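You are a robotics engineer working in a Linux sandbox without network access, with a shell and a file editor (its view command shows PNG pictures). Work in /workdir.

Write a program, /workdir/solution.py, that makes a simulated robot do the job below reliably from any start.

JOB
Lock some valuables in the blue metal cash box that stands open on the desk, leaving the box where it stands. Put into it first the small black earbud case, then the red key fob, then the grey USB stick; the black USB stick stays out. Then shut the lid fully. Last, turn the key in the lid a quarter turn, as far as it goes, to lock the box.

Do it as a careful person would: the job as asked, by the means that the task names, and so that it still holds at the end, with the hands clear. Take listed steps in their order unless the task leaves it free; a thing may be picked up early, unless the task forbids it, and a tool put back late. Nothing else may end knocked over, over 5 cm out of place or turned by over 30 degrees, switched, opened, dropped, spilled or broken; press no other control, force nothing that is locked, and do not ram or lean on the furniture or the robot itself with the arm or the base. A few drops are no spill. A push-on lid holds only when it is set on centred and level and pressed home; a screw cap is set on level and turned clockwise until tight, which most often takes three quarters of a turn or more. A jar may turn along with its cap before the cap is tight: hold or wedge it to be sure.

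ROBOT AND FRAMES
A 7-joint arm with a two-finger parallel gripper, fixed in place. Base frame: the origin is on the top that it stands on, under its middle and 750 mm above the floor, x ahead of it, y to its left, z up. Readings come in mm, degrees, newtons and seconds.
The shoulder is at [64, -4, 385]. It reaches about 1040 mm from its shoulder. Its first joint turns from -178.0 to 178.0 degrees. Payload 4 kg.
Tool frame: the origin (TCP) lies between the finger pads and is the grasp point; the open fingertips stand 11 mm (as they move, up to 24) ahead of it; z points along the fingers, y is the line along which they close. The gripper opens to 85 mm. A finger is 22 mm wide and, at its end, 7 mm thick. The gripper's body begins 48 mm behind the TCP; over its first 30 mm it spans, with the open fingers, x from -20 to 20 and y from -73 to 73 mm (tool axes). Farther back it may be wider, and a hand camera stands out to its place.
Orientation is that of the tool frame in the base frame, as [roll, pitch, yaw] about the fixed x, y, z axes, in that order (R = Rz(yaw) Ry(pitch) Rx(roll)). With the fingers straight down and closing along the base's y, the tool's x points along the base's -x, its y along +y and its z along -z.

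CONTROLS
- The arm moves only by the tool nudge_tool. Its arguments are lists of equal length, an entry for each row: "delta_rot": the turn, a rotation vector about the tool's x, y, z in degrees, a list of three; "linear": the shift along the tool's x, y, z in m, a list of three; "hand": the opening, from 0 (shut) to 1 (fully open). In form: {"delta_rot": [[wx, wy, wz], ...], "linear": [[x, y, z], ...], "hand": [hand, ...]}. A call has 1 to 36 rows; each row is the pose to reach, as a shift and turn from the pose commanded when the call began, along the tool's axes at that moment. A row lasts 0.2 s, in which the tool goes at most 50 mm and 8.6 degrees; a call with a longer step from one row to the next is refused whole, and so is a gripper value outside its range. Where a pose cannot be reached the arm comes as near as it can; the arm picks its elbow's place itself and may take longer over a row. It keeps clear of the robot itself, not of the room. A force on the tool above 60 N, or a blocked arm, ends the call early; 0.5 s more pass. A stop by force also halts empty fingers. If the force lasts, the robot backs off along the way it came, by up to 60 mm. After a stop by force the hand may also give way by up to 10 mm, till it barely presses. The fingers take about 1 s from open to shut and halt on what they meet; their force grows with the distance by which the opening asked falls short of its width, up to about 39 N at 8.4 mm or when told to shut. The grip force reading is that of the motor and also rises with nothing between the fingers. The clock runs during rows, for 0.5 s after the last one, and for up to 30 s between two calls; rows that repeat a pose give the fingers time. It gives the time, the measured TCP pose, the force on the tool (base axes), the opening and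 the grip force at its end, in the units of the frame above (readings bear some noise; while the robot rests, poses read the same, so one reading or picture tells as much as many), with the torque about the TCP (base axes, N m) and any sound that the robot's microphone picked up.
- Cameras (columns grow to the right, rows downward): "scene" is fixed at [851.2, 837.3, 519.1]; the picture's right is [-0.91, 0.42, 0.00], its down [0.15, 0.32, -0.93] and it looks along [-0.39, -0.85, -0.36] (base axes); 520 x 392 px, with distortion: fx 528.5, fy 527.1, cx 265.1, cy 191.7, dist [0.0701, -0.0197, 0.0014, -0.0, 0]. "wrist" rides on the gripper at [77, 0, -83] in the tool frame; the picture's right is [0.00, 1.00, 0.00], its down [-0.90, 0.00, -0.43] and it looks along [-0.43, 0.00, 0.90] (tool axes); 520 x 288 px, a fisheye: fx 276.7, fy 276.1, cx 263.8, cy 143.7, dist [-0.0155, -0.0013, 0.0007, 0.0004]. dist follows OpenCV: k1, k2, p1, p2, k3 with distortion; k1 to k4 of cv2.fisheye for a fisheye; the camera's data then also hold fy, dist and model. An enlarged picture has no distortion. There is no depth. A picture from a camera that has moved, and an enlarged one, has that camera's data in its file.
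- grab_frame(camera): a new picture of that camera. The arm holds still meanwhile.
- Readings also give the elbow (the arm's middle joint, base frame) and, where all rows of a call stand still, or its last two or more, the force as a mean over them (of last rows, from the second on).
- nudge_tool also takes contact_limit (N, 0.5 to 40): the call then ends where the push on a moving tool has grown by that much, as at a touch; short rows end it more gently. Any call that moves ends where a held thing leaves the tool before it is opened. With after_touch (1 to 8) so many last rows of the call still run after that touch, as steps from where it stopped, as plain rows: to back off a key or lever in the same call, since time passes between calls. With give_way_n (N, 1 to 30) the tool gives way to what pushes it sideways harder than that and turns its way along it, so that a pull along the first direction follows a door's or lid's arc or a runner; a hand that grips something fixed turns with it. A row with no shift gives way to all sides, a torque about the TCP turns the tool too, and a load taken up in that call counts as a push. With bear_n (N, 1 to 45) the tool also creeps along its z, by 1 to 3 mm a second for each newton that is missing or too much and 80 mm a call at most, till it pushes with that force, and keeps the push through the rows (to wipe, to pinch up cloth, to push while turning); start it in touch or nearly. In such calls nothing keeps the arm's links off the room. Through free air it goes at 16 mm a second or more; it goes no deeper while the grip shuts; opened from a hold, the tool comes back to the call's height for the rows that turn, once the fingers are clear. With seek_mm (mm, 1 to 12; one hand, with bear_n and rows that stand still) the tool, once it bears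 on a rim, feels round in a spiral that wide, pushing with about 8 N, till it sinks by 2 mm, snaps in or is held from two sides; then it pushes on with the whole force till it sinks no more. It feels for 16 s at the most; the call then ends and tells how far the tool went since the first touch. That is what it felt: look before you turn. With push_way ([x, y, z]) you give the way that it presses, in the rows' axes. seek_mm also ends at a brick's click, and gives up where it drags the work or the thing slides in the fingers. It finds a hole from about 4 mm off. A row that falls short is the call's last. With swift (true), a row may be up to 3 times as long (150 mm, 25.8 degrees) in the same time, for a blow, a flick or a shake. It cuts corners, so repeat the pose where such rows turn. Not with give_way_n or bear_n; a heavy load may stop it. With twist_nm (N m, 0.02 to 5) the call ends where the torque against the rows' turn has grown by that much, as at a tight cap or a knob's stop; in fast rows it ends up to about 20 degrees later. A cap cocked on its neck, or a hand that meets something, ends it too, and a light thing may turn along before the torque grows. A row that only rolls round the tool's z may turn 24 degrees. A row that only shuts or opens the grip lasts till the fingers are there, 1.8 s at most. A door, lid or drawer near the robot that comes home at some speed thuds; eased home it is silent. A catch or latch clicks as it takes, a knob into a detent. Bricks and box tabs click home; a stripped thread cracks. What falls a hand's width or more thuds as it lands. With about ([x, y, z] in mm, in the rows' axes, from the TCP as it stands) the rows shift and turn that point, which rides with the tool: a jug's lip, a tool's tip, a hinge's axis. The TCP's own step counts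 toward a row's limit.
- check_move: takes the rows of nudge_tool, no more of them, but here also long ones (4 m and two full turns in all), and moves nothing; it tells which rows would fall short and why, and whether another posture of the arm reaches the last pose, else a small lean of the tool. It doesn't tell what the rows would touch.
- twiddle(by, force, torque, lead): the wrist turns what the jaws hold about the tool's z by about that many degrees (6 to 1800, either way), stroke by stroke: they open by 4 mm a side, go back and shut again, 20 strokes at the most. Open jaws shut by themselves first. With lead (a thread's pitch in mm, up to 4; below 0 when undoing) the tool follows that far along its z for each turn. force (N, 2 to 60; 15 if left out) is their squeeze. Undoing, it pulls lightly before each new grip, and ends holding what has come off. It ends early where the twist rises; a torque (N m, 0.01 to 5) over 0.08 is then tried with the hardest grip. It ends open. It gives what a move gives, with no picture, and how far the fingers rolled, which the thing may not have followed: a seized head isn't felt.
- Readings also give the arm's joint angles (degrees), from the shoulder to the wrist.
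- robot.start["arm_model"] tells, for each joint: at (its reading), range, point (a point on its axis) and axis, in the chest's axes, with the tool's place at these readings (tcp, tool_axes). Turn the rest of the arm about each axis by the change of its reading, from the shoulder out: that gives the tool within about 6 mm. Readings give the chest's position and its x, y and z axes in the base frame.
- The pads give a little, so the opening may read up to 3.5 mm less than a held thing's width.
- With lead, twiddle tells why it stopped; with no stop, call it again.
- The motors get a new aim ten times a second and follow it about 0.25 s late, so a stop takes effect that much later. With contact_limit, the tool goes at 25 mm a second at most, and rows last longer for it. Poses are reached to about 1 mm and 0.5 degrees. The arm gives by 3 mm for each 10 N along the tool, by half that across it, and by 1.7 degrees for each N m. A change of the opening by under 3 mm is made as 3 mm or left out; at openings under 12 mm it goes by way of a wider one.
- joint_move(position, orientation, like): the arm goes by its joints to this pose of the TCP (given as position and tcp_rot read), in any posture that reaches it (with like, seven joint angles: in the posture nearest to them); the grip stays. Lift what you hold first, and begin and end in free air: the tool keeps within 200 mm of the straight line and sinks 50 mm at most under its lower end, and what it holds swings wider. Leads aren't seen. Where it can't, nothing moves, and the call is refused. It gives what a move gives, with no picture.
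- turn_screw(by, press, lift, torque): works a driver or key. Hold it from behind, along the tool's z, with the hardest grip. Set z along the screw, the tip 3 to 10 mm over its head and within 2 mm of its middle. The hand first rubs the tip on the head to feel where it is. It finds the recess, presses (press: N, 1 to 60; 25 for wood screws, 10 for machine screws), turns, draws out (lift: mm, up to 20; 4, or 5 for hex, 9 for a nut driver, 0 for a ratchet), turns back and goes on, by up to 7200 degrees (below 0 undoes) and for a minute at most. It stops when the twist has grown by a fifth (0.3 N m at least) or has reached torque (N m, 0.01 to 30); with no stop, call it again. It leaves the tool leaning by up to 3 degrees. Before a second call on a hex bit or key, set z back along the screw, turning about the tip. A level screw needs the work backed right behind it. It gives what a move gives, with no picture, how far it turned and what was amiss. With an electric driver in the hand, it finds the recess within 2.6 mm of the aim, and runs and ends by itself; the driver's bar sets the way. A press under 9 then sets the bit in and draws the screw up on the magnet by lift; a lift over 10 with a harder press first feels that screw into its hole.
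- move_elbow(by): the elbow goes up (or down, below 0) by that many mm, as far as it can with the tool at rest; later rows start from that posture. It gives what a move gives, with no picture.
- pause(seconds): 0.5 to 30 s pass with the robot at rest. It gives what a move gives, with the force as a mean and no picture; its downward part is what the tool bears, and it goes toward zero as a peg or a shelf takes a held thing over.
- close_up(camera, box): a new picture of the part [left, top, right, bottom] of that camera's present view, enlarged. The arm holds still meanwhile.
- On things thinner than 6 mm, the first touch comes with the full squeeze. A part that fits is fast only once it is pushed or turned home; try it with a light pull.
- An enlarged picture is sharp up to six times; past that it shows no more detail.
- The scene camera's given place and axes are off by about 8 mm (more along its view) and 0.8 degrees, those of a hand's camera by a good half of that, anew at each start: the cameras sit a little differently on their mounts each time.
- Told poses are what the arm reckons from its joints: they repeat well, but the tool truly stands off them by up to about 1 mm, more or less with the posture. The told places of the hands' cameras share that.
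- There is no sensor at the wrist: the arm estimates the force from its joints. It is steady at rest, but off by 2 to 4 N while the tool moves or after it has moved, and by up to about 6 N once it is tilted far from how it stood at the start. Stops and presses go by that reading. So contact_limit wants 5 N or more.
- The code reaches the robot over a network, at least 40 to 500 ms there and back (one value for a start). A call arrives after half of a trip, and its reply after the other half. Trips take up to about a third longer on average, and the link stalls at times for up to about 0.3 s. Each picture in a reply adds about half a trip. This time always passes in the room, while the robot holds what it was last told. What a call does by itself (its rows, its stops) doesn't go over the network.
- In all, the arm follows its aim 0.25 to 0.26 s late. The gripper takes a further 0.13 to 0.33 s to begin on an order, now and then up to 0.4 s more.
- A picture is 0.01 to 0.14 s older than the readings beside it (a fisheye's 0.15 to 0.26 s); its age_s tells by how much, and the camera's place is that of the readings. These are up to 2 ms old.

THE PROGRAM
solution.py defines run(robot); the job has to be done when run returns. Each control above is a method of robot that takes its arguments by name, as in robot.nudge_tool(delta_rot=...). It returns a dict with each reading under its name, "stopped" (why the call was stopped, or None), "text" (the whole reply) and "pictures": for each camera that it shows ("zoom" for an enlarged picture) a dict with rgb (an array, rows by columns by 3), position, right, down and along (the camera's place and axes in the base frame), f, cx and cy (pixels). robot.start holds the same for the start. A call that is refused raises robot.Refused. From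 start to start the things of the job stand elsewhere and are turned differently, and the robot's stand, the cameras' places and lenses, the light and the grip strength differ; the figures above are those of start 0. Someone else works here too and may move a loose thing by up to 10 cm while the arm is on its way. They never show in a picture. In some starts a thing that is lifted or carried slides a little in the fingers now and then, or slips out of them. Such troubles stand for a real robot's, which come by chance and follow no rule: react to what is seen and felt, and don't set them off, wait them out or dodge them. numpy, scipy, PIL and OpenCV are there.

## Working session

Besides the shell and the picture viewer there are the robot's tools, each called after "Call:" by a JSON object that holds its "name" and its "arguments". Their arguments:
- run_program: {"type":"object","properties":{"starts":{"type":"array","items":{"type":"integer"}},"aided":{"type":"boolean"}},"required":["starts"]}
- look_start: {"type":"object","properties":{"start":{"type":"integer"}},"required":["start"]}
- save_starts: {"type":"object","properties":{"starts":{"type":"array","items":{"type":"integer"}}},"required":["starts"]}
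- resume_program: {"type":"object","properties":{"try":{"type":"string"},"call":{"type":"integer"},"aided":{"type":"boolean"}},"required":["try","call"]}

Start 0 reads:
time_s: 0.0
position: [380.1, 320.7, 452.3]
tcp_rot: [179.9, 0.0, 180.0]
ft_force: [0.0, 0.0, 0.0]
wrist_torque: [0.0, 0.0, 0.0]
grip_width: 85.2
grip_force: 0.2
joint angles: [45.4, 19.3, 0.7, 74.3, -0.3, 86.3, 135.3]
elbow: [162.0, 95.1, 782.0]
chest position: [0.1, 0.0, 384.8]
chest axes: [[1.0, -0.0004, 0.0], [0.0004, 1.0, 0.0], [0.0, 0.0, 1.0]]
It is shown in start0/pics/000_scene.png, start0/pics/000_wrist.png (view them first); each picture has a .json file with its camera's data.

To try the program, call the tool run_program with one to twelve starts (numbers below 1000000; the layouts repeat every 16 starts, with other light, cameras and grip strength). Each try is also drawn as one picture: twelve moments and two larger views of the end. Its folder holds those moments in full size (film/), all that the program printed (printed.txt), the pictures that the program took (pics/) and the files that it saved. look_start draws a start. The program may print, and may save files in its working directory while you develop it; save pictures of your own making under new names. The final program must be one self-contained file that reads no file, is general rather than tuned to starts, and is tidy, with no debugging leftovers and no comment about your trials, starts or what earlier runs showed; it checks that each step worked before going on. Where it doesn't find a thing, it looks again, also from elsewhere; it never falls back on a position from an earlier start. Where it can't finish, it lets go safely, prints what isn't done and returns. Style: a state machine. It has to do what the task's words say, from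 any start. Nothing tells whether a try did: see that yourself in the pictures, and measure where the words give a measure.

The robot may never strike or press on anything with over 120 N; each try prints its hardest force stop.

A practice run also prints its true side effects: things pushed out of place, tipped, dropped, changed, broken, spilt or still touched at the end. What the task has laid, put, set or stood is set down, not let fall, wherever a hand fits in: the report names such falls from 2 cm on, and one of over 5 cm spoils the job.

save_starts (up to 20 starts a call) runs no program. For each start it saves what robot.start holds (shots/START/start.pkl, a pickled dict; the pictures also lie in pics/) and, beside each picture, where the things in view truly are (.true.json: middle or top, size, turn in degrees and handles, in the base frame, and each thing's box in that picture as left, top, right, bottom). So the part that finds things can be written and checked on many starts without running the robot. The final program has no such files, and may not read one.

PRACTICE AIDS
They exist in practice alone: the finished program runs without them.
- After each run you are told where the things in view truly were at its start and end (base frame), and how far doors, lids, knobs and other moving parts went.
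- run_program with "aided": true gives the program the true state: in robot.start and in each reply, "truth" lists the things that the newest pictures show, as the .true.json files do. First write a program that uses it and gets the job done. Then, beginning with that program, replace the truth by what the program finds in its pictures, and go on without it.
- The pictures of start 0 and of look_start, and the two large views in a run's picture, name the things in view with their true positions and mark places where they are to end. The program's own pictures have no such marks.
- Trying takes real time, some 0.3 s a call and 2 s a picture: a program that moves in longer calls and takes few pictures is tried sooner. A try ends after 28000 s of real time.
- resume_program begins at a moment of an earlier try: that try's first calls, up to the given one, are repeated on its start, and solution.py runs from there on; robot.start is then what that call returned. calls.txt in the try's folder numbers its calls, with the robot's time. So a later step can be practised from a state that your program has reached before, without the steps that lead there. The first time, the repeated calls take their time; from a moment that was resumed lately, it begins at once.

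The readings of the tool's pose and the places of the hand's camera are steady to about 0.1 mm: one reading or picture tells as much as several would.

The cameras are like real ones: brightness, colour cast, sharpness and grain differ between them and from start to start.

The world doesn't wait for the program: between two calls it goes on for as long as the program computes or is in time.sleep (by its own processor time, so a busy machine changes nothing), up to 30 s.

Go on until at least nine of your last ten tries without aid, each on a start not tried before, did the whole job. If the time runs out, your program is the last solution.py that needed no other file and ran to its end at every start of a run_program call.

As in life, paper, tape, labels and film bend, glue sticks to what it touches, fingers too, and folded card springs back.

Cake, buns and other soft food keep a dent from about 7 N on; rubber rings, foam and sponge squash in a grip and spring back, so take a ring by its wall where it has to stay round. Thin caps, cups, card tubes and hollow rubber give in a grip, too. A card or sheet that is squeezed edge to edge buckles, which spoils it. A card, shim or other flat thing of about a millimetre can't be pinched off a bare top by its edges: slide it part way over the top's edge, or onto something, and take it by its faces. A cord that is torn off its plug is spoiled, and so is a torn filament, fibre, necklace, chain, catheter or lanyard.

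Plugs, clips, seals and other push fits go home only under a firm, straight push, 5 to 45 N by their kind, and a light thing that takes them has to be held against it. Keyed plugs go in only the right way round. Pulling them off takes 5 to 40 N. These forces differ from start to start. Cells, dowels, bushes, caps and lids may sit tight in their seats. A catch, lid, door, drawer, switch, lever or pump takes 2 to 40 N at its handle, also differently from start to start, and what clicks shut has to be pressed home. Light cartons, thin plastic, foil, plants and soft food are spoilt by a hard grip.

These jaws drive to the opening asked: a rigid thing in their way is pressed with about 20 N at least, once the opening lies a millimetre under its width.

```bash
cd /workdir; ls -laR . | head -50; cat start0/pics/*.json; nproc; python3 -c "import cv2, scipy, numpy; print(cv2.__version__, scipy.__version__, numpy.__version__)"
```

```text
.:
total 16
drwxr-xr-x  4 agent agent 4096 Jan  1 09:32 .
drwxr-xr-x 22 root  root  4096 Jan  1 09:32 ..
drwxr-xr-x  2 agent agent 4096 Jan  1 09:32 pics
drwxr-xr-x  3 agent agent 4096 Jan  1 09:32 start0

./pics:
total 8
drwxr-xr-x 2 agent agent 4096 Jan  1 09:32 .
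drwxr-xr-x 4 agent agent 4096 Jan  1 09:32 ..

./start0:
total 12
drwxr-xr-x 3 agent agent 4096 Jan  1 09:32 .
drwxr-xr-x 4 agent agent 4096 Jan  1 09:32 ..
drwxr-xr-x 2 agent agent 4096 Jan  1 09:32 pics

./start0/pics:
total 496
drwxr-xr-x 2 agent agent   4096 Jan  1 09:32 .
drwxr-xr-x 3 agent agent   4096 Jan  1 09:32 ..
-rw-r--r-- 1 agent agent    268 Jan  1  1970 000_scene.json
-rw-r--r-- 1 agent agent 294529 Jan  1  1970 000_scene.png
-rw-r--r-- 1 agent agent    269 Jan  1  1970 000_wrist.json
-rw-r--r-- 1 agent agent 195462 Jan  1  1970 000_wrist.png
{"position": [851.2, 837.3, 519.1], "right": [-0.9069, 0.4214, 0.0], "down": [0.1505, 0.324, -0.934], "along": [-0.3936, -0.847, -0.3573], "f": 528.5, "cx": 265.1, "cy": 191.7, "fy": 527.1, "dist": [0.0701, -0.0197, 0.0014, -0.0, 0], "model": "radial", "age_s": 0.041}{"position": [303.6, 320.5, 534.8], "right": [-0.0004, 1.0, 0.0007], "down": [0.9025, 0.0001, 0.4307], "along": [0.4307, 0.0009, -0.9025], "f": 276.7, "cx": 263.8, "cy": 143.7, "fy": 276.1, "dist": [-0.0155, -0.0013, 0.0007, 0.0004], "model": "fisheye", "age_s": 0.218}2
4.12.0 1.16.1 2.3.5
```

View /workdir/start0/pics/000_scene.png

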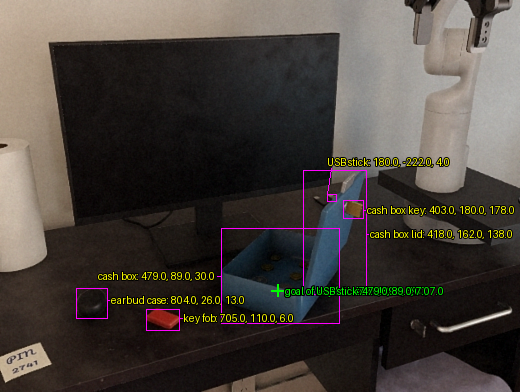

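View /workdir/start0/pics/000_wrist.png

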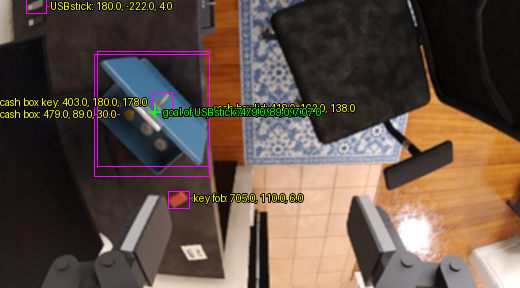

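Call:
{"name": "save_starts", "arguments": {"starts": [0,1,2,3,4,5,6,7,8,9,10,11,12,13,14,15]}}

```text
shots/0: start.pkl, pics/000_scene.true.json, pics/000_wrist.true.json
shots/1: start.pkl, pics/000_scene.true.json, pics/000_wrist.true.json
shots/2: start.pkl, pics/000_scene.true.json, pics/000_wrist.true.json
shots/3: start.pkl, pics/000_scene.true.json, pics/000_wrist.true.json
shots/4: start.pkl, pics/000_scene.true.json, pics/000_wrist.true.json
shots/5: start.pkl, pics/000_scene.true.json, pics/000_wrist.true.json
shots/6: start.pkl, pics/000_scene.true.json, pics/000_wrist.true.json
shots/7: start.pkl, pics/000_scene.true.json, pics/000_wrist.true.json
shots/8: start.pkl, pics/000_scene.true.json, pics/000_wrist.true.json
shots/9: start.pkl, pics/000_scene.true.json, pics/000_wrist.true.json
shots/10: start.pkl, pics/000_scene.true.json, pics/000_wrist.true.json
shots/11: start.pkl, pics/000_scene.true.json, pics/000_wrist.true.json
shots/12: start.pkl, pics/000_scene.true.json, pics/000_wrist.true.json
shots/13: start.pkl, pics/000_scene.true.json, pics/000_wrist.true.json
shots/14: start.pkl, pics/000_scene.true.json, pics/000_wrist.true.json
shots/15: start.pkl, pics/000_scene.true.json, pics/000_wrist.true.json
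```

```bash
cd /workdir; ls -R shots/0; cat shots/0/pics/000_scene.true.json; echo; cat shots/0/pics/000_wrist.true.json; python3 -c "
import pickle
d=pickle.load(open('shots/0/start.pkl','rb'))
for k,v in d.items():
    if k=='pictures':
        for c,p in v.items(): print(c,{a:(b if a!='rgb' else b.shape) for a,b in p.items()})
    else: print(k,v)
"
```

```text
shots/0:
pics
start.pkl

shots/0/pics:
000_scene.json
000_scene.png
000_scene.true.json
000_wrist.json
000_wrist.png
000_wrist.true.json
{"time_s": 0.0, "things": [{"name": "earbud case", "centre": [804.0, 26.0, 13.0], "size": [62.0, 48.0, 25.0], "yaw": -109.0, "tilt": 0, "foot_top_z": [0.0, 25.0], "box": [76, 288, 107, 318]}, {"name": "cash box", "centre": [479.0, 89.0, 30.0], "size": [200.0, 150.0, 60.0], "yaw": 40.0, "tilt": 0, "foot_top_z": [0.0, 60.0], "box": [221, 228, 339, 323]}, {"name": "key fob", "centre": [705.0, 110.0, 6.0], "size": [50.0, 28.0, 12.0], "yaw": -55.0, "tilt": 0, "foot_top_z": [0.0, 12.0], "box": [146, 309, 179, 330]}, {"name": "USB stick", "centre": [180.0, -222.0, 4.0], "size": [18.0, 8.0, 56.0], "yaw": 180.0, "tilt": 90, "foot_top_z": [0.0, 8.0], "box": [327, 194, 336, 201]}, {"name": "cash box lid", "centre": [418.0, 162.0, 138.0], "handles": [[409.0, 174.0, 222.0]], "moves": "turns", "axis": [-0.77, -0.64, 0.0], "pivot": [430.0, 148.0, 61.0], "now": 100.0, "shut_open": [0.0, 100.0], "box": [303, 170, 366, 294]}, {"name": "cash box key", "centre": [403.0, 180.0, 178.0], "handles": [[399.0, 186.0, 176.0]], "moves": "turns", "axis": [0.63, -0.76, 0.17], "pivot": [411.0, 171.0, 180.0], "now": 90.0, "shut_open": [0.0, 90.0], "box": [343, 200, 363, 218]}]}
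{"time_s": 0.0, "things": [{"name": "earbud case", "centre": [804.0, 26.0, 13.0], "size": [62.0, 48.0, 25.0], "yaw": -109.0, "tilt": 0, "foot_top_z": [0.0, 25.0]}, {"name": "cash box", "centre": [479.0, 89.0, 30.0], "size": [200.0, 150.0, 60.0], "yaw": 40.0, "tilt": 0, "foot_top_z": [0.0, 60.0], "box": [94, 54, 209, 176]}, {"name": "key fob", "centre": [705.0, 110.0, 6.0], "size": [50.0, 28.0, 12.0], "yaw": -55.0, "tilt": 0, "foot_top_z": [0.0, 12.0], "box": [168, 191, 189, 208]}, {"name": "USB stick", "centre": [180.0, -222.0, 4.0], "size": [18.0, 8.0, 56.0], "yaw": 180.0, "tilt": 90, "foot_top_z": [0.0, 8.0], "box": [26, -3, 46, 13]}, {"name": "cash box lid", "centre": [418.0, 162.0, 138.0], "handles": [[409.0, 174.0, 222.0]], "moves": "turns", "axis": [-0.77, -0.64, 0.0], "pivot": [430.0, 148.0, 61.0], "now": 100.0, "shut_open": [0.0, 100.0], "box": [97, 51, 209, 166]}, {"name": "cash box key", "centre": [403.0, 180.0, 178.0], "handles": [[399.0, 186.0, 176.0]], "moves": "turns", "axis": [0.63, -0.76, 0.17], "pivot": [411.0, 171.0, 180.0], "now": 90.0, "shut_open": [0.0, 90.0], "box": [152, 92, 172, 112]}]}stopped None
text time_s: 0.0
position: [380.1, 320.7, 452.3]
tcp_rot: [179.9, 0.0, 180.0]
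ft_force: [0.0, 0.0, 0.0]
wrist_torque: [0.0, 0.0, 0.0]
grip_width: 85.2
grip_force: 0.2
joint angles: [45.4, 19.3, 0.7, 74.3, -0.3, 86.3, 135.3]
elbow: [162.0, 95.1, 782.0]
chest position: [0.1, 0.0, 384.8]
chest axes: [[1.0, -0.0004, 0.0], [0.0004, 1.0, 0.0], [0.0, 0.0, 1.0]]
time_s 0.0
position [380.1, 320.7, 452.3]
tcp_rot [179.9, 0.0, 180.0]
ft_force [0.0, 0.0, 0.0]
wrist_torque [0.0, 0.0, 0.0]
grip_width 85.2
grip_force 0.2
joint angles [45.4, 19.3, 0.7, 74.3, -0.3, 86.3, 135.3]
elbow [162.0, 95.1, 782.0]
chest position [0.1, 0.0, 384.8]
chest axes [[1.0, -0.0004, 0.0], [0.0004, 1.0, 0.0], [0.0, 0.0, 1.0]]
scene {'position': array([851.2, 837.3, 519.1]), 'right': array([-0.9069,  0.4214,  0.    ]), 'down': array([ 0.1505,  0.324 , -0.934 ]), 'along': array([-0.3936, -0.847 , -0.3573]), 'f': 528.5, 'cx': 265.1, 'cy': 191.7, 'fy': 527.1, 'dist': array([ 0.0701, -0.0197,  0.0014, -0.    ,  0.    ]), 'model': 'radial', 'age_s': 0.041, 'rgb': (392, 520, 3)}
wrist {'position': array([303.6, 320.5, 534.8]), 'right': array([-4.e-04,  1.e+00,  7.e-04]), 'down': array([9.025e-01, 1.000e-04, 4.307e-01]), 'along': array([ 4.307e-01,  9.000e-04, -9.025e-01]), 'f': 276.7, 'cx': 263.8, 'cy': 143.7, 'fy': 276.1, 'dist': array([-0.0155, -0.0013,  0.0007,  0.0004]), 'model': 'fisheye', 'age_s': 0.218, 'rgb': (288, 520, 3)}
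arm_model {'at': [45.37, 19.3, 0.74, 74.33, -0.29, 86.33, 135.34], 'range': [[-175.0, 175.0], [-126.0, 126.0], [-175.0, 175.0], [2.0, 145.0], [-175.0, 175.0], [-117.0, 117.0], [-175.0, 175.0]], 'point': [[60.0, 0.0, -128.3], [63.8, -3.8, 0.0], [117.2, 41.2, 198.6], [161.6, 95.2, 397.1], [305.1, 246.0, 383.9], [380.2, 320.4, 377.2], [380.1, 320.7, 209.8]], 'axis': [[0.0, 0.0, 1.0], [-0.7116, 0.7026, 0.0], [-0.2322, -0.2352, -0.9438], [-0.703, 0.7112, -0.0043], [-0.71, -0.7014, 0.0632], [-0.7027, 0.7115, 0.0007], [-0.0001, -0.0011, 1.0]], 'slides': [False, False, False, False, False, False, False], 'tcp': [380.1, 320.8, 67.7], 'tool_axes': [[-1.0, 0.0003, -0.0001], [0.0003, 1.0, 0.0011], [0.0001, 0.0011, -1.0]]}
```

```bash
cd /workdir; python3 -c "
import pickle, json, numpy as np, cv2
S=[];W=[]
for s in range(16):
    d=pickle.load(open(f'shots/{s}/start.pkl','rb'))
    print('---',s,d['position'],d['tcp_rot'],d['joint angles'],d['chest position'], d['arm_model']['point'][1])
    p=d['pictures']['scene']; print('  scene',p['position'],p['along'],p['f'],p['rgb'].shape, 'wrist',d['pictures']['wrist']['position'],d['pictures']['wrist']['f'],d['pictures']['wrist']['rgb'].shape)
    th={}
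    for c in ('scene','wrist'):
        for t in json.load(open(f'shots/{s}/pics/000_{c}.true.json'))['things']:
            th.setdefault(t['name'],t)
    for n,t in th.items():
        print('   ',{k:v for k,v in t.items() if k not in('box','moves')})
    S.append(p['rgb']);W.append(d['pictures']['wrist']['rgb'])
for k in range(4):
    im=np.vstack([np.hstack([np.vstack([S[4*k+2*r+c],W[4*k+2*r+c]]) for c in range(2)]) for r in range(2)])
    cv2.imwrite(f'pics/m{k}.png',im[:,:,::-1])
"
```

```text
--- 0 [380.1, 320.7, 452.3] [179.9, 0.0, 180.0] [45.4, 19.3, 0.7, 74.3, -0.3, 86.3, 135.3] [0.1, 0.0, 384.8] [63.8, -3.8, 0.0]
  scene [851.2 837.3 519.1] [-0.3936 -0.847  -0.3573] 528.5 (392, 520, 3) wrist [303.6 320.5 534.8] 276.7 (288, 520, 3)
    {'name': 'earbud case', 'centre': [804.0, 26.0, 13.0], 'size': [62.0, 48.0, 25.0], 'yaw': -109.0, 'tilt': 0, 'foot_top_z': [0.0, 25.0]}
    {'name': 'cash box', 'centre': [479.0, 89.0, 30.0], 'size': [200.0, 150.0, 60.0], 'yaw': 40.0, 'tilt': 0, 'foot_top_z': [0.0, 60.0]}
    {'name': 'key fob', 'centre': [705.0, 110.0, 6.0], 'size': [50.0, 28.0, 12.0], 'yaw': -55.0, 'tilt': 0, 'foot_top_z': [0.0, 12.0]}
    {'name': 'USB stick', 'centre': [180.0, -222.0, 4.0], 'size': [18.0, 8.0, 56.0], 'yaw': 180.0, 'tilt': 90, 'foot_top_z': [0.0, 8.0]}
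    {'name': 'cash box lid', 'centre': [418.0, 162.0, 138.0], 'handles': [[409.0, 174.0, 222.0]], 'axis': [-0.77, -0.64, 0.0], 'pivot': [430.0, 148.0, 61.0], 'now': 100.0, 'shut_open': [0.0, 100.0]}
    {'name': 'cash box key', 'centre': [403.0, 180.0, 178.0], 'handles': [[399.0, 186.0, 176.0]], 'axis': [0.63, -0.76, 0.17], 'pivot': [411.0, 171.0, 180.0], 'now': 90.0, 'shut_open': [0.0, 90.0]}
--- 1 [295.1, -233.0, 400.5] [-180.0, 0.0, 179.9] [-40.5, 4.1, 4.8, 103.3, -0.3, 72.6, -134.6] [0.0, 0.0, 384.8] [56.5, -4.1, 0.0]
  scene [ 359.7 1180.8  481.7] [ 2.000e-04 -9.714e-01 -2.375e-01] 528.5 (392, 520, 3) wrist [ 218.4 -233.1  483.1] 276.7 (288, 520, 3)
    {'name': 'earbud case', 'centre': [703.0, 10.0, 13.0], 'size': [62.0, 48.0, 25.0], 'yaw': 90.0, 'tilt': 0, 'foot_top_z': [0.0, 25.0]}
    {'name': 'cash box', 'centre': [391.0, 88.0, 30.0], 'size': [200.0, 150.0, 60.0], 'yaw': 169.0, 'tilt': 0, 'foot_top_z': [0.0, 60.0]}
    {'name': 'key fob', 'centre': [615.0, 161.0, 6.0], 'size': [50.0, 28.0, 12.0], 'yaw': 86.0, 'tilt': 0, 'foot_top_z': [0.0, 12.0]}
    {'name': 'USB stick', 'centre': [180.0, -222.0, 4.0], 'size': [18.0, 8.0, 56.0], 'yaw': 180.0, 'tilt': 90, 'foot_top_z': [0.0, 8.0]}
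    {'name': 'cash box lid', 'centre': [372.0, -5.0, 138.0], 'handles': [[369.0, -20.0, 222.0]], 'axis': [0.98, -0.2, 0.0], 'pivot': [376.0, 12.0, 61.0], 'now': 100.0, 'shut_open': [0.0, 100.0]}
    {'name': 'monitor', 'centre': [537.0, -135.0, 211.0], 'size': [540.0, 170.0, 422.0], 'yaw': 180.0, 'tilt': 0, 'foot_top_z': [0.0, 422.0]}
--- 2 [478.2, -25.4, 387.6] [179.9, 0.0, -179.8] [36.0, 21.8, 56.6, 92.0, -18.7, 76.4, -156.7] [0.1, -0.1, 384.7] [63.2, -4.3, 0.0]
  scene [265.8 884.9 464.3] [ 0.132  -0.9539 -0.2696] 453.2 (392, 520, 3) wrist [401.1 -25.5 469.7] 276.7 (288, 520, 3)
    {'name': 'earbud case', 'centre': [576.0, -2.0, 13.0], 'size': [62.0, 48.0, 25.0], 'yaw': 173.0, 'tilt': 0, 'foot_top_z': [0.0, 25.0]}
    {'name': 'cash box', 'centre': [402.0, 84.0, 30.0], 'size': [200.0, 150.0, 60.0], 'yaw': -147.0, 'tilt': 0, 'foot_top_z': [0.0, 60.0]}
    {'name': 'key fob', 'centre': [825.0, 8.0, 6.0], 'size': [50.0, 28.0, 12.0], 'yaw': -168.0, 'tilt': 0, 'foot_top_z': [0.0, 12.0]}
    {'name': 'USB stick', 'centre': [180.0, -222.0, 4.0], 'size': [18.0, 8.0, 56.0], 'yaw': 180.0, 'tilt': 90, 'foot_top_z': [0.0, 8.0]}
    {'name': 'cash box lid', 'centre': [454.0, 4.0, 138.0], 'handles': [[462.0, -8.0, 222.0]], 'axis': [0.84, 0.55, 0.0], 'pivot': [444.0, 19.0, 61.0], 'now': 100.0, 'shut_open': [0.0, 100.0]}
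    {'name': 'cash box key', 'centre': [467.0, -15.0, 178.0], 'handles': [[471.0, -21.0, 176.0]], 'axis': [-0.54, 0.82, 0.17], 'pivot': [460.0, -6.0, 180.0], 'now': 90.0, 'shut_open': [0.0, 90.0]}
    {'name': 'monitor', 'centre': [537.0, -135.0, 211.0], 'size': [540.0, 170.0, 422.0], 'yaw': 180.0, 'tilt': 0, 'foot_top_z': [0.0, 422.0]}
    {'name': 'coin', 'centre': [436.0, 90.0, 5.0], 'size': [25.0, 25.0, 3.0], 'yaw': -144.0, 'tilt': 0, 'foot_top_z': [4.0, 7.0]}
    {'name': 'monitor cord', 'centre': [653.0, -241.0, 57.0], 'corners': [[691.0, -328.0, 86.0], [693.0, -327.0, 50.0], [612.0, -144.0, 146.0], [609.0, -145.0, 124.0]], 'top_z': 159.0}
--- 3 [445.1, 311.8, 399.2] [179.9, 0.0, -180.0] [33.2, 26.6, -9.3, 73.4, 4.2, 80.3, 137.8] [-0.1, -0.2, 384.8] [62.9, -4.5, 0.0]
  scene [816.9 920.5 362.2] [-0.2501 -0.9508 -0.1828] 528.5 (392, 520, 3) wrist [368.3 311.4 481.9] 276.7 (288, 520, 3)
    {'name': 'earbud case', 'centre': [854.0, -66.0, 13.0], 'size': [62.0, 48.0, 25.0], 'yaw': 171.0, 'tilt': 0, 'foot_top_z': [0.0, 25.0]}
    {'name': 'cash box', 'centre': [540.0, 92.0, 30.0], 'size': [200.0, 150.0, 60.0], 'yaw': -64.0, 'tilt': 0, 'foot_top_z': [0.0, 60.0]}
    {'name': 'key fob', 'centre': [791.0, 160.0, 6.0], 'size': [50.0, 28.0, 12.0], 'yaw': -160.0, 'tilt': 0, 'foot_top_z': [0.0, 12.0]}
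    {'name': 'USB stick', 'centre': [180.0, -222.0, 4.0], 'size': [18.0, 8.0, 56.0], 'yaw': 180.0, 'tilt': 90, 'foot_top_z': [0.0, 8.0]}
    {'name': 'cash box lid', 'centre': [625.0, 134.0, 138.0], 'handles': [[639.0, 140.0, 222.0]], 'axis': [-0.44, 0.9, 0.0], 'pivot': [609.0, 126.0, 61.0], 'now': 100.0, 'shut_open': [0.0, 100.0]}
    {'name': 'cash box key', 'centre': [646.0, 144.0, 178.0], 'handles': [[653.0, 147.0, 176.0]], 'axis': [-0.88, -0.43, 0.17], 'pivot': [636.0, 139.0, 180.0], 'now': 90.0, 'shut_open': [0.0, 90.0]}
    {'name': 'coin', 'centre': [538.0, 126.0, 5.0], 'size': [25.0, 25.0, 3.0], 'yaw': -61.0, 'tilt': 0, 'foot_top_z': [4.0, 7.0]}
--- 4 [417.2, -158.7, 400.2] [179.9, 0.0, 179.9] [12.7, 14.6, 47.5, 95.0, -11.1, 75.3, -143.4] [0.0, 0.0, 384.7] [61.2, -5.2, 0.0]
  scene [1367.4  981.9  625.2] [-0.6393 -0.7253 -0.2554] 528.5 (392, 520, 3) wrist [ 339.9 -158.8  482.3] 276.7 (288, 520, 3)
    {'name': 'earbud case', 'centre': [651.0, -342.0, 13.0], 'size': [62.0, 48.0, 25.0], 'yaw': -148.0, 'tilt': 0, 'foot_top_z': [0.0, 25.0]}
    {'name': 'cash box', 'centre': [281.0, -88.0, 30.0], 'size': [200.0, 150.0, 60.0], 'yaw': 152.0, 'tilt': 0, 'foot_top_z': [0.0, 60.0]}
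    {'name': 'key fob', 'centre': [503.0, -321.0, 6.0], 'size': [50.0, 28.0, 12.0], 'yaw': 79.0, 'tilt': 0, 'foot_top_z': [0.0, 12.0]}
    {'name': 'USB stick', 'centre': [6.0, -249.0, 4.0], 'size': [18.0, 8.0, 56.0], 'yaw': 135.0, 'tilt': 90, 'foot_top_z': [0.0, 8.0]}
    {'name': 'cash box lid', 'centre': [236.0, -172.0, 138.0], 'handles': [[229.0, -186.0, 222.0]], 'axis': [0.88, -0.47, 0.0], 'pivot': [244.0, -156.0, 61.0], 'now': 100.0, 'shut_open': [0.0, 100.0]}
    {'name': 'cash box key', 'centre': [225.0, -193.0, 178.0], 'handles': [[221.0, -199.0, 176.0]], 'axis': [0.47, 0.87, 0.17], 'pivot': [230.0, -183.0, 180.0], 'now': 90.0, 'shut_open': [0.0, 90.0]}
    {'name': 'monitor', 'centre': [320.0, -440.0, 211.0], 'size': [540.0, 170.0, 422.0], 'yaw': 135.0, 'tilt': 0, 'foot_top_z': [0.0, 422.0]}
    {'name': 'coin', 'centre': [343.0, -135.0, 6.0], 'size': [20.0, 20.0, 3.0], 'yaw': 156.0, 'tilt': 0, 'foot_top_z': [4.0, 7.0]}
--- 5 [403.5, 181.9, 449.1] [179.9, 0.0, -180.0] [-6.0, 14.9, -44.4, 85.7, 10.4, 83.6, 141.5] [-0.1, 0.1, 384.8] [59.4, -5.3, 0.0]
  scene [829.8 681.5 569. ] [-0.431  -0.7723 -0.4667] 504.8 (392, 520, 3) wrist [326.5 181.9 531.4] 276.7 (288, 520, 3)
    {'name': 'earbud case', 'centre': [744.0, 32.0, 13.0], 'size': [62.0, 48.0, 25.0], 'yaw': -161.0, 'tilt': 0, 'foot_top_z': [0.0, 25.0]}
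    {'name': 'cash box', 'centre': [384.0, 85.0, 30.0], 'size': [200.0, 150.0, 60.0], 'yaw': -81.0, 'tilt': 0, 'foot_top_z': [0.0, 60.0]}
    {'name': 'key fob', 'centre': [615.0, 120.0, 6.0], 'size': [50.0, 28.0, 12.0], 'yaw': -138.0, 'tilt': 0, 'foot_top_z': [0.0, 12.0]}
    {'name': 'USB stick', 'centre': [180.0, -222.0, 4.0], 'size': [18.0, 8.0, 56.0], 'yaw': 180.0, 'tilt': 90, 'foot_top_z': [0.0, 8.0]}
    {'name': 'cash box lid', 'centre': [478.0, 99.0, 138.0], 'handles': [[493.0, 101.0, 222.0]], 'axis': [-0.15, 0.99, 0.0], 'pivot': [460.0, 96.0, 61.0], 'now': 100.0, 'shut_open': [0.0, 100.0]}
    {'name': 'cash box key', 'centre': [501.0, 103.0, 178.0], 'handles': [[508.0, 104.0, 176.0]], 'axis': [-0.97, -0.15, 0.17], 'pivot': [490.0, 101.0, 180.0], 'now': 90.0, 'shut_open': [0.0, 90.0]}
    {'name': 'monitor', 'centre': [537.0, -135.0, 211.0], 'size': [540.0, 170.0, 422.0], 'yaw': 180.0, 'tilt': 0, 'foot_top_z': [0.0, 422.0]}
    {'name': 'coin', 'centre': [384.0, 163.0, 6.0], 'size': [20.0, 20.0, 3.0], 'yaw': -77.0, 'tilt': 0, 'foot_top_z': [4.0, 7.0]}
--- 6 [458.2, -42.7, 431.7] [179.9, 0.1, -179.8] [-137.1, -38.4, -84.8, 86.1, -38.6, 96.3, -131.0] [0.1, 0.1, 384.8] [56.3, 3.9, 0.0]
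  scene [ 522.  1231.7  420.7] [-0.0691 -0.9828 -0.1713] 528.5 (392, 520, 3) wrist [380.7 -43.  513.8] 276.7 (288, 520, 3)
    {'name': 'earbud case', 'centre': [555.0, 121.0, 13.0], 'size': [62.0, 48.0, 25.0], 'yaw': 164.0, 'tilt': 0, 'foot_top_z': [0.0, 25.0]}
    {'name': 'cash box', 'centre': [374.0, 118.0, 30.0], 'size': [200.0, 150.0, 60.0], 'yaw': 165.0, 'tilt': 0, 'foot_top_z': [0.0, 60.0]}
    {'name': 'key fob', 'centre': [731.0, 121.0, 6.0], 'size': [50.0, 28.0, 12.0], 'yaw': 2.0, 'tilt': 0, 'foot_top_z': [0.0, 12.0]}
    {'name': 'USB stick', 'centre': [180.0, -222.0, 4.0], 'size': [18.0, 8.0, 56.0], 'yaw': 180.0, 'tilt': 90, 'foot_top_z': [0.0, 8.0]}
    {'name': 'cash box lid', 'centre': [350.0, 26.0, 138.0], 'handles': [[346.0, 11.0, 222.0]], 'axis': [0.97, -0.25, 0.0], 'pivot': [355.0, 43.0, 61.0], 'now': 100.0, 'shut_open': [0.0, 100.0]}
    {'name': 'cash box key', 'centre': [344.0, 3.0, 178.0], 'handles': [[343.0, -4.0, 176.0]], 'axis': [0.25, 0.95, 0.17], 'pivot': [347.0, 14.0, 180.0], 'now': 90.0, 'shut_open': [0.0, 90.0]}
    {'name': 'monitor', 'centre': [537.0, -135.0, 211.0], 'size': [540.0, 170.0, 422.0], 'yaw': 180.0, 'tilt': 0, 'foot_top_z': [0.0, 422.0]}
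    {'name': 'monitor power point switch', 'centre': [690.0, -337.0, 202.0], 'handles': [[690.0, -334.0, 202.0]], 'axis': [-1.0, 0.0, 0.0], 'pivot': [690.0, -337.0, 202.0], 'now': 8.0, 'shut_open': [-8.0, 8.0]}
    {'name': 'coin', 'centre': [446.0, 87.0, 6.0], 'size': [20.0, 20.0, 3.0], 'yaw': 169.0, 'tilt': 0, 'foot_top_z': [4.0, 7.0]}
--- 7 [455.6, -86.2, 409.3] [-180.0, 0.1, -179.9] [28.5, 18.1, 55.8, 91.5, -15.2, 78.4, -150.9] [-0.1, -0.0, 384.7] [62.6, -4.7, 0.0]
  scene [-45.3 787.8 581. ] [ 0.5072 -0.778  -0.3706] 528.5 (392, 520, 3) wrist [378.7 -86.5 491.7] 276.7 (288, 520, 3)
    {'name': 'earbud case', 'centre': [914.0, 40.0, 13.0], 'size': [62.0, 48.0, 25.0], 'yaw': 141.0, 'tilt': 0, 'foot_top_z': [0.0, 25.0]}
    {'name': 'cash box', 'centre': [494.0, 123.0, 30.0], 'size': [200.0, 150.0, 60.0], 'yaw': 93.0, 'tilt': 0, 'foot_top_z': [0.0, 60.0]}
    {'name': 'key fob', 'centre': [821.0, 145.0, 6.0], 'size': [50.0, 28.0, 12.0], 'yaw': 148.0, 'tilt': 0, 'foot_top_z': [0.0, 12.0]}
    {'name': 'USB stick', 'centre': [180.0, -222.0, 4.0], 'size': [18.0, 8.0, 56.0], 'yaw': 180.0, 'tilt': 90, 'foot_top_z': [0.0, 8.0]}
    {'name': 'cash box lid', 'centre': [399.0, 117.0, 138.0], 'handles': [[384.0, 116.0, 222.0]], 'axis': [0.06, -1.0, 0.0], 'pivot': [417.0, 118.0, 61.0], 'now': 100.0, 'shut_open': [0.0, 100.0]}
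    {'name': 'cash box key', 'centre': [376.0, 116.0, 178.0], 'handles': [[369.0, 115.0, 176.0]], 'axis': [0.98, 0.06, 0.17], 'pivot': [387.0, 116.0, 180.0], 'now': 90.0, 'shut_open': [0.0, 90.0]}
    {'name': 'monitor', 'centre': [535.0, -132.0, 211.0], 'size': [540.0, 170.0, 422.0], 'yaw': 178.0, 'tilt': 0, 'foot_top_z': [0.0, 422.0]}
    {'name': 'monitor power point switch', 'centre': [690.0, -337.0, 202.0], 'handles': [[690.0, -334.0, 202.0]], 'axis': [-1.0, 0.0, 0.0], 'pivot': [690.0, -337.0, 202.0], 'now': 8.0, 'shut_open': [-8.0, 8.0]}
    {'name': 'monitor plug', 'centre': [690.0, -329.0, 150.0], 'size': [34.0, 36.0, 24.0], 'yaw': 180.0, 'tilt': 90, 'foot_top_z': [132.0, 168.0]}
    {'name': 'coin', 'centre': [487.0, 45.0, 6.0], 'size': [20.0, 20.0, 3.0], 'yaw': 97.0, 'tilt': 0, 'foot_top_z': [4.0, 7.0]}
    {'name': 'monitor cord', 'centre': [652.0, -239.0, 57.0], 'corners': [[690.0, -327.0, 122.0], [692.0, -326.0, 57.0], [608.0, -142.0, 139.0], [607.0, -142.0, 124.0]], 'top_z': 159.0}
--- 8 [468.2, -275.5, 360.2] [179.9, 0.1, -180.0] [-21.3, 27.5, 20.8, 80.2, -10.0, 74.1, -137.4] [0.0, -0.1, 384.6] [58.1, -5.0, 0.0]
  scene [  714.5 -1101.9   398.7] [-0.6081  0.7484 -0.2648] 444.6 (392, 520, 3) wrist [ 391.1 -275.7  442.5] 276.7 (288, 520, 3)
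    {'name': 'earbud case', 'centre': [131.0, -813.0, 13.0], 'size': [62.0, 48.0, 25.0], 'yaw': 29.0, 'tilt': 0, 'foot_top_z': [0.0, 25.0]}
    {'name': 'cash box', 'centre': [95.0, -345.0, 30.0], 'size': [200.0, 150.0, 60.0], 'yaw': 18.0, 'tilt': 0, 'foot_top_z': [0.0, 60.0]}
    {'name': 'key fob', 'centre': [68.0, -582.0, 6.0], 'size': [50.0, 28.0, 12.0], 'yaw': 128.0, 'tilt': 0, 'foot_top_z': [0.0, 12.0]}
    {'name': 'USB stick', 'centre': [-222.0, -180.0, 4.0], 'size': [18.0, 8.0, 56.0], 'yaw': 90.0, 'tilt': 90, 'foot_top_z': [0.0, 8.0]}
    {'name': 'cash box lid', 'centre': [65.0, -255.0, 138.0], 'handles': [[60.0, -240.0, 222.0]], 'axis': [-0.95, -0.32, 0.0], 'pivot': [71.0, -272.0, 61.0], 'now': 100.0, 'shut_open': [0.0, 100.0]}
--- 9 [412.9, -203.1, 409.9] [180.0, 0.0, 179.9] [-8.4, 14.5, 28.2, 90.4, -7.0, 76.9, -142.5] [-0.1, 0.1, 384.8] [59.2, -5.3, 0.0]
  scene [324.4 861.4 470.8] [ 0.0033 -0.9504 -0.311 ] 522.7 (392, 520, 3) wrist [ 335.9 -203.1  492.2] 276.7 (288, 520, 3)
    {'name': 'earbud case', 'centre': [444.0, 53.0, 13.0], 'size': [62.0, 48.0, 25.0], 'yaw': -82.0, 'tilt': 0, 'foot_top_z': [0.0, 25.0]}
    {'name': 'cash box', 'centre': [297.0, 141.0, 30.0], 'size': [200.0, 150.0, 60.0], 'yaw': -175.0, 'tilt': 0, 'foot_top_z': [0.0, 60.0]}
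    {'name': 'key fob', 'centre': [613.0, 152.0, 6.0], 'size': [50.0, 28.0, 12.0], 'yaw': -22.0, 'tilt': 0, 'foot_top_z': [0.0, 12.0]}
    {'name': 'USB stick', 'centre': [130.0, -222.0, 4.0], 'size': [18.0, 8.0, 56.0], 'yaw': 180.0, 'tilt': 90, 'foot_top_z': [0.0, 8.0]}
    {'name': 'cash box lid', 'centre': [305.0, 46.0, 138.0], 'handles': [[307.0, 31.0, 222.0]], 'axis': [1.0, 0.09, 0.0], 'pivot': [304.0, 64.0, 61.0], 'now': 100.0, 'shut_open': [0.0, 100.0]}
    {'name': 'monitor', 'centre': [487.0, -135.0, 211.0], 'size': [540.0, 170.0, 422.0], 'yaw': 180.0, 'tilt': 0, 'foot_top_z': [0.0, 422.0]}
    {'name': 'monitor power point switch', 'centre': [640.0, -337.0, 202.0], 'handles': [[640.0, -334.0, 202.0]], 'axis': [-1.0, 0.0, 0.0], 'pivot': [640.0, -337.0, 202.0], 'now': 8.0, 'shut_open': [-8.0, 8.0]}
    {'name': 'monitor plug', 'centre': [640.0, -329.0, 150.0], 'size': [34.0, 36.0, 24.0], 'yaw': 180.0, 'tilt': 90, 'foot_top_z': [132.0, 168.0]}
    {'name': 'monitor cord', 'centre': [602.0, -242.0, 57.0], 'corners': [[641.0, -328.0, 86.0], [643.0, -327.0, 50.0], [562.0, -145.0, 146.0], [559.0, -145.0, 124.0]], 'top_z': 159.0}
--- 10 [459.6, 18.1, 449.5] [180.0, 0.0, -180.0] [-46.1, 37.1, -90.5, 83.2, 37.4, 95.6, 139.8] [0.2, -0.1, 384.8] [56.1, -3.7, 0.0]
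  scene [-121.3 1557.7  541.5] [ 0.3074 -0.9326 -0.1891] 528.5 (392, 520, 3) wrist [382.7  18.3 532. ] 276.7 (288, 520, 3)
    {'name': 'earbud case', 'centre': [771.0, -1.0, 13.0], 'size': [62.0, 48.0, 25.0], 'yaw': -172.0, 'tilt': 0, 'foot_top_z': [0.0, 25.0]}
    {'name': 'cash box', 'centre': [396.0, 102.0, 30.0], 'size': [200.0, 150.0, 60.0], 'yaw': 79.0, 'tilt': 0, 'foot_top_z': [0.0, 60.0]}
    {'name': 'key fob', 'centre': [640.0, 38.0, 6.0], 'size': [50.0, 28.0, 12.0], 'yaw': 126.0, 'tilt': 0, 'foot_top_z': [0.0, 12.0]}
    {'name': 'USB stick', 'centre': [180.0, -222.0, 4.0], 'size': [18.0, 8.0, 56.0], 'yaw': 180.0, 'tilt': 90, 'foot_top_z': [0.0, 8.0]}
    {'name': 'cash box lid', 'centre': [303.0, 120.0, 138.0], 'handles': [[288.0, 123.0, 222.0]], 'axis': [-0.19, -0.98, 0.0], 'pivot': [320.0, 116.0, 61.0], 'now': 100.0, 'shut_open': [0.0, 100.0]}
    {'name': 'cash box key', 'centre': [280.0, 124.0, 178.0], 'handles': [[273.0, 125.0, 176.0]], 'axis': [0.97, -0.18, 0.17], 'pivot': [291.0, 122.0, 180.0], 'now': 90.0, 'shut_open': [0.0, 90.0]}
    {'name': 'monitor', 'centre': [537.0, -135.0, 211.0], 'size': [540.0, 170.0, 422.0], 'yaw': 180.0, 'tilt': 0, 'foot_top_z': [0.0, 422.0]}
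    {'name': 'coin', 'centre': [431.0, 17.0, 6.0], 'size': [20.0, 20.0, 3.0], 'yaw': 75.0, 'tilt': 0, 'foot_top_z': [4.0, 7.0]}
--- 11 [99.1, -435.3, 440.8] [-179.9, 0.0, 180.0] [-69.1, 17.5, 22.7, 80.1, -6.8, 83.6, -88.4] [0.1, 0.2, 384.8] [55.0, -1.9, 0.0]
  scene [  842.6 -1010.3   421.1] [-0.785   0.546  -0.2927] 425.1 (392, 520, 3) wrist [  21.7 -435.2  523.1] 276.7 (288, 520, 3)
    {'name': 'earbud case', 'centre': [270.0, -829.0, 13.0], 'size': [62.0, 48.0, 25.0], 'yaw': 13.0, 'tilt': 0, 'foot_top_z': [0.0, 25.0]}
    {'name': 'cash box', 'centre': [200.0, -303.0, 30.0], 'size': [200.0, 150.0, 60.0], 'yaw': 19.0, 'tilt': 0, 'foot_top_z': [0.0, 60.0]}
    {'name': 'key fob', 'centre': [262.0, -552.0, 6.0], 'size': [50.0, 28.0, 12.0], 'yaw': 151.0, 'tilt': 0, 'foot_top_z': [0.0, 12.0]}
    {'name': 'USB stick', 'centre': [-122.0, -180.0, 4.0], 'size': [18.0, 8.0, 56.0], 'yaw': 90.0, 'tilt': 90, 'foot_top_z': [0.0, 8.0]}
    {'name': 'cash box lid', 'centre': [169.0, -213.0, 138.0], 'handles': [[164.0, -198.0, 222.0]], 'axis': [-0.95, -0.32, 0.0], 'pivot': [175.0, -230.0, 61.0], 'now': 100.0, 'shut_open': [0.0, 100.0]}
    {'name': 'monitor', 'centre': [-35.0, -537.0, 211.0], 'size': [540.0, 170.0, 422.0], 'yaw': 90.0, 'tilt': 0, 'foot_top_z': [0.0, 422.0]}
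    {'name': 'coin', 'centre': [144.0, -375.0, 6.0], 'size': [20.0, 20.0, 3.0], 'yaw': 15.0, 'tilt': 0, 'foot_top_z': [4.0, 7.0]}
--- 12 [467.8, 93.3, 364.4] [180.0, 0.1, 179.9] [-25.7, 27.5, -57.8, 92.5, 24.1, 73.4, 143.8] [0.1, 0.0, 384.6] [57.7, -4.8, 0.0]
  scene [823.7 741.7 552.9] [-0.4237 -0.796  -0.4322] 500.0 (392, 520, 3) wrist [391.1  93.3 446.6] 276.7 (288, 520, 3)
    {'name': 'earbud case', 'centre': [700.0, 9.0, 13.0], 'size': [62.0, 48.0, 25.0], 'yaw': -140.0, 'tilt': 0, 'foot_top_z': [0.0, 25.0]}
    {'name': 'cash box', 'centre': [422.0, 79.0, 30.0], 'size': [200.0, 150.0, 60.0], 'yaw': 13.0, 'tilt': 0, 'foot_top_z': [0.0, 60.0]}
    {'name': 'key fob', 'centre': [795.0, 16.0, 6.0], 'size': [50.0, 28.0, 12.0], 'yaw': 56.0, 'tilt': 0, 'foot_top_z': [0.0, 12.0]}
    {'name': 'USB stick', 'centre': [130.0, -222.0, 4.0], 'size': [18.0, 8.0, 56.0], 'yaw': 180.0, 'tilt': 90, 'foot_top_z': [0.0, 8.0]}
    {'name': 'cash box lid', 'centre': [400.0, 171.0, 138.0], 'handles': [[397.0, 186.0, 222.0]], 'axis': [-0.97, -0.23, 0.0], 'pivot': [404.0, 154.0, 61.0], 'now': 100.0, 'shut_open': [0.0, 100.0]}
    {'name': 'cash box key', 'centre': [395.0, 194.0, 178.0], 'handles': [[393.0, 201.0, 176.0]], 'axis': [0.23, -0.96, 0.17], 'pivot': [397.0, 183.0, 180.0], 'now': 90.0, 'shut_open': [0.0, 90.0]}
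    {'name': 'monitor', 'centre': [487.0, -135.0, 211.0], 'size': [540.0, 170.0, 422.0], 'yaw': 180.0, 'tilt': 0, 'foot_top_z': [0.0, 422.0]}
    {'name': 'coin', 'centre': [475.0, 103.0, 6.0], 'size': [20.0, 20.0, 3.0], 'yaw': 17.0, 'tilt': 0, 'foot_top_z': [4.0, 7.0]}
--- 13 [505.7, 6.6, 415.5] [180.0, 0.0, 179.9] [-38.7, 34.0, -69.9, 80.2, 31.8, 87.2, 150.7] [0.0, 0.1, 384.7] [56.6, -4.2, 0.0]
  scene [282.5 937.1 374.5] [ 0.0987 -0.9816 -0.1637] 441.2 (392, 520, 3) wrist [428.5   6.9 497.6] 276.7 (288, 520, 3)
    {'name': 'earbud case', 'centre': [700.0, 108.0, 13.0], 'size': [62.0, 48.0, 25.0], 'yaw': 82.0, 'tilt': 0, 'foot_top_z': [0.0, 25.0]}
    {'name': 'cash box', 'centre': [362.0, 104.0, 30.0], 'size': [200.0, 150.0, 60.0], 'yaw': 71.0, 'tilt': 0, 'foot_top_z': [0.0, 60.0]}
    {'name': 'key fob', 'centre': [798.0, 49.0, 6.0], 'size': [50.0, 28.0, 12.0], 'yaw': 10.0, 'tilt': 0, 'foot_top_z': [0.0, 12.0]}
    {'name': 'USB stick', 'centre': [130.0, -222.0, 4.0], 'size': [18.0, 8.0, 56.0], 'yaw': 180.0, 'tilt': 90, 'foot_top_z': [0.0, 8.0]}
    {'name': 'cash box lid', 'centre': [272.0, 135.0, 138.0], 'handles': [[258.0, 140.0, 222.0]], 'axis': [-0.32, -0.95, 0.0], 'pivot': [289.0, 129.0, 61.0], 'now': 100.0, 'shut_open': [0.0, 100.0]}
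    {'name': 'cash box key', 'centre': [250.0, 142.0, 178.0], 'handles': [[243.0, 145.0, 176.0]], 'axis': [0.93, -0.32, 0.17], 'pivot': [261.0, 139.0, 180.0], 'now': 90.0, 'shut_open': [0.0, 90.0]}
    {'name': 'monitor', 'centre': [487.0, -135.0, 211.0], 'size': [540.0, 170.0, 422.0], 'yaw': 180.0, 'tilt': 0, 'foot_top_z': [0.0, 422.0]}
    {'name': 'coin', 'centre': [396.0, 53.0, 5.0], 'size': [25.0, 25.0, 3.0], 'yaw': 75.0, 'tilt': 0, 'foot_top_z': [4.0, 7.0]}
    {'name': 'monitor cord', 'centre': [602.0, -242.0, 57.0], 'corners': [[641.0, -328.0, 86.0], [643.0, -327.0, 50.0], [562.0, -145.0, 146.0], [559.0, -145.0, 124.0]], 'top_z': 159.0}
--- 14 [535.5, -88.3, 382.4] [179.7, -0.1, -179.9] [13.8, 28.1, 40.1, 79.4, -18.2, 79.2, -153.6] [0.2, 0.0, 384.9] [61.3, -5.2, 0.0]
  scene [915.5 967.5 529.5] [-0.4811 -0.8227 -0.3026] 528.5 (392, 520, 3) wrist [458.8 -88.9 465.1] 276.7 (288, 520, 3)
    {'name': 'earbud case', 'centre': [538.0, 139.0, 13.0], 'size': [62.0, 48.0, 25.0], 'yaw': -87.0, 'tilt': 0, 'foot_top_z': [0.0, 25.0]}
    {'name': 'cash box', 'centre': [390.0, 111.0, 30.0], 'size': [200.0, 150.0, 60.0], 'yaw': -88.0, 'tilt': 0, 'foot_top_z': [0.0, 60.0]}
    {'name': 'key fob', 'centre': [616.0, 34.0, 6.0], 'size': [50.0, 28.0, 12.0], 'yaw': -100.0, 'tilt': 0, 'foot_top_z': [0.0, 12.0]}
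    {'name': 'USB stick', 'centre': [180.0, -222.0, 4.0], 'size': [18.0, 8.0, 56.0], 'yaw': 180.0, 'tilt': 90, 'foot_top_z': [0.0, 8.0]}
    {'name': 'cash box lid', 'centre': [485.0, 114.0, 138.0], 'handles': [[500.0, 114.0, 222.0]], 'axis': [-0.03, 1.0, 0.0], 'pivot': [467.0, 113.0, 61.0], 'now': 100.0, 'shut_open': [0.0, 100.0]}
    {'name': 'cash box key', 'centre': [508.0, 115.0, 178.0], 'handles': [[516.0, 115.0, 176.0]], 'axis': [-0.98, -0.03, 0.17], 'pivot': [497.0, 114.0, 180.0], 'now': 90.0, 'shut_open': [0.0, 90.0]}
    {'name': 'monitor', 'centre': [537.0, -134.0, 211.0], 'size': [540.0, 170.0, 422.0], 'yaw': 180.0, 'tilt': 0, 'foot_top_z': [0.0, 422.0]}
    {'name': 'monitor power point switch', 'centre': [690.0, -337.0, 202.0], 'handles': [[690.0, -334.0, 202.0]], 'axis': [-1.0, 0.0, 0.0], 'pivot': [690.0, -337.0, 202.0], 'now': 8.0, 'shut_open': [-8.0, 8.0]}
    {'name': 'monitor plug', 'centre': [690.0, -329.0, 150.0], 'size': [34.0, 36.0, 24.0], 'yaw': 180.0, 'tilt': 90, 'foot_top_z': [132.0, 168.0]}
    {'name': 'monitor cord', 'centre': [653.0, -241.0, 57.0], 'corners': [[691.0, -328.0, 86.0], [693.0, -327.0, 50.0], [610.0, -144.0, 139.0], [609.0, -144.0, 124.0]], 'top_z': 159.0}
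    {'name': 'coin', 'centre': [403.0, 54.0, 6.0], 'size': [20.0, 20.0, 3.0], 'yaw': -85.0, 'tilt': 0, 'foot_top_z': [4.0, 7.0]}
--- 15 [396.2, 233.2, 426.1] [-180.0, -0.1, 179.9] [15.2, 15.7, -25.9, 86.1, 6.9, 79.8, 138.5] [-0.1, 0.0, 384.7] [61.4, -5.2, 0.0]
  scene [ 762.6 1237.9  488.7] [-0.271  -0.9372 -0.2194] 528.5 (392, 520, 3) wrist [319.4 233.2 508.5] 276.7 (288, 520, 3)
    {'name': 'earbud case', 'centre': [849.0, -4.0, 13.0], 'size': [62.0, 48.0, 25.0], 'yaw': 162.0, 'tilt': 0, 'foot_top_z': [0.0, 25.0]}
    {'name': 'cash box', 'centre': [303.0, 106.0, 30.0], 'size': [200.0, 150.0, 60.0], 'yaw': 54.0, 'tilt': 0, 'foot_top_z': [0.0, 60.0]}
    {'name': 'key fob', 'centre': [658.0, -3.0, 6.0], 'size': [50.0, 28.0, 12.0], 'yaw': -10.0, 'tilt': 0, 'foot_top_z': [0.0, 12.0]}
    {'name': 'USB stick', 'centre': [180.0, -222.0, 4.0], 'size': [18.0, 8.0, 56.0], 'yaw': 180.0, 'tilt': 90, 'foot_top_z': [0.0, 8.0]}
    {'name': 'cash box lid', 'centre': [226.0, 162.0, 138.0], 'handles': [[214.0, 171.0, 222.0]], 'axis': [-0.59, -0.81, 0.0], 'pivot': [241.0, 151.0, 61.0], 'now': 100.0, 'shut_open': [0.0, 100.0]}
    {'name': 'cash box key', 'centre': [207.0, 176.0, 178.0], 'handles': [[201.0, 180.0, 176.0]], 'axis': [0.8, -0.58, 0.17], 'pivot': [216.0, 169.0, 180.0], 'now': 90.0, 'shut_open': [0.0, 90.0]}
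    {'name': 'monitor', 'centre': [537.0, -135.0, 211.0], 'size': [540.0, 170.0, 422.0], 'yaw': 180.0, 'tilt': 0, 'foot_top_z': [0.0, 422.0]}
    {'name': 'coin', 'centre': [327.0, 159.0, 6.0], 'size': [20.0, 20.0, 3.0], 'yaw': 57.0, 'tilt': 0, 'foot_top_z': [4.0, 7.0]}
```

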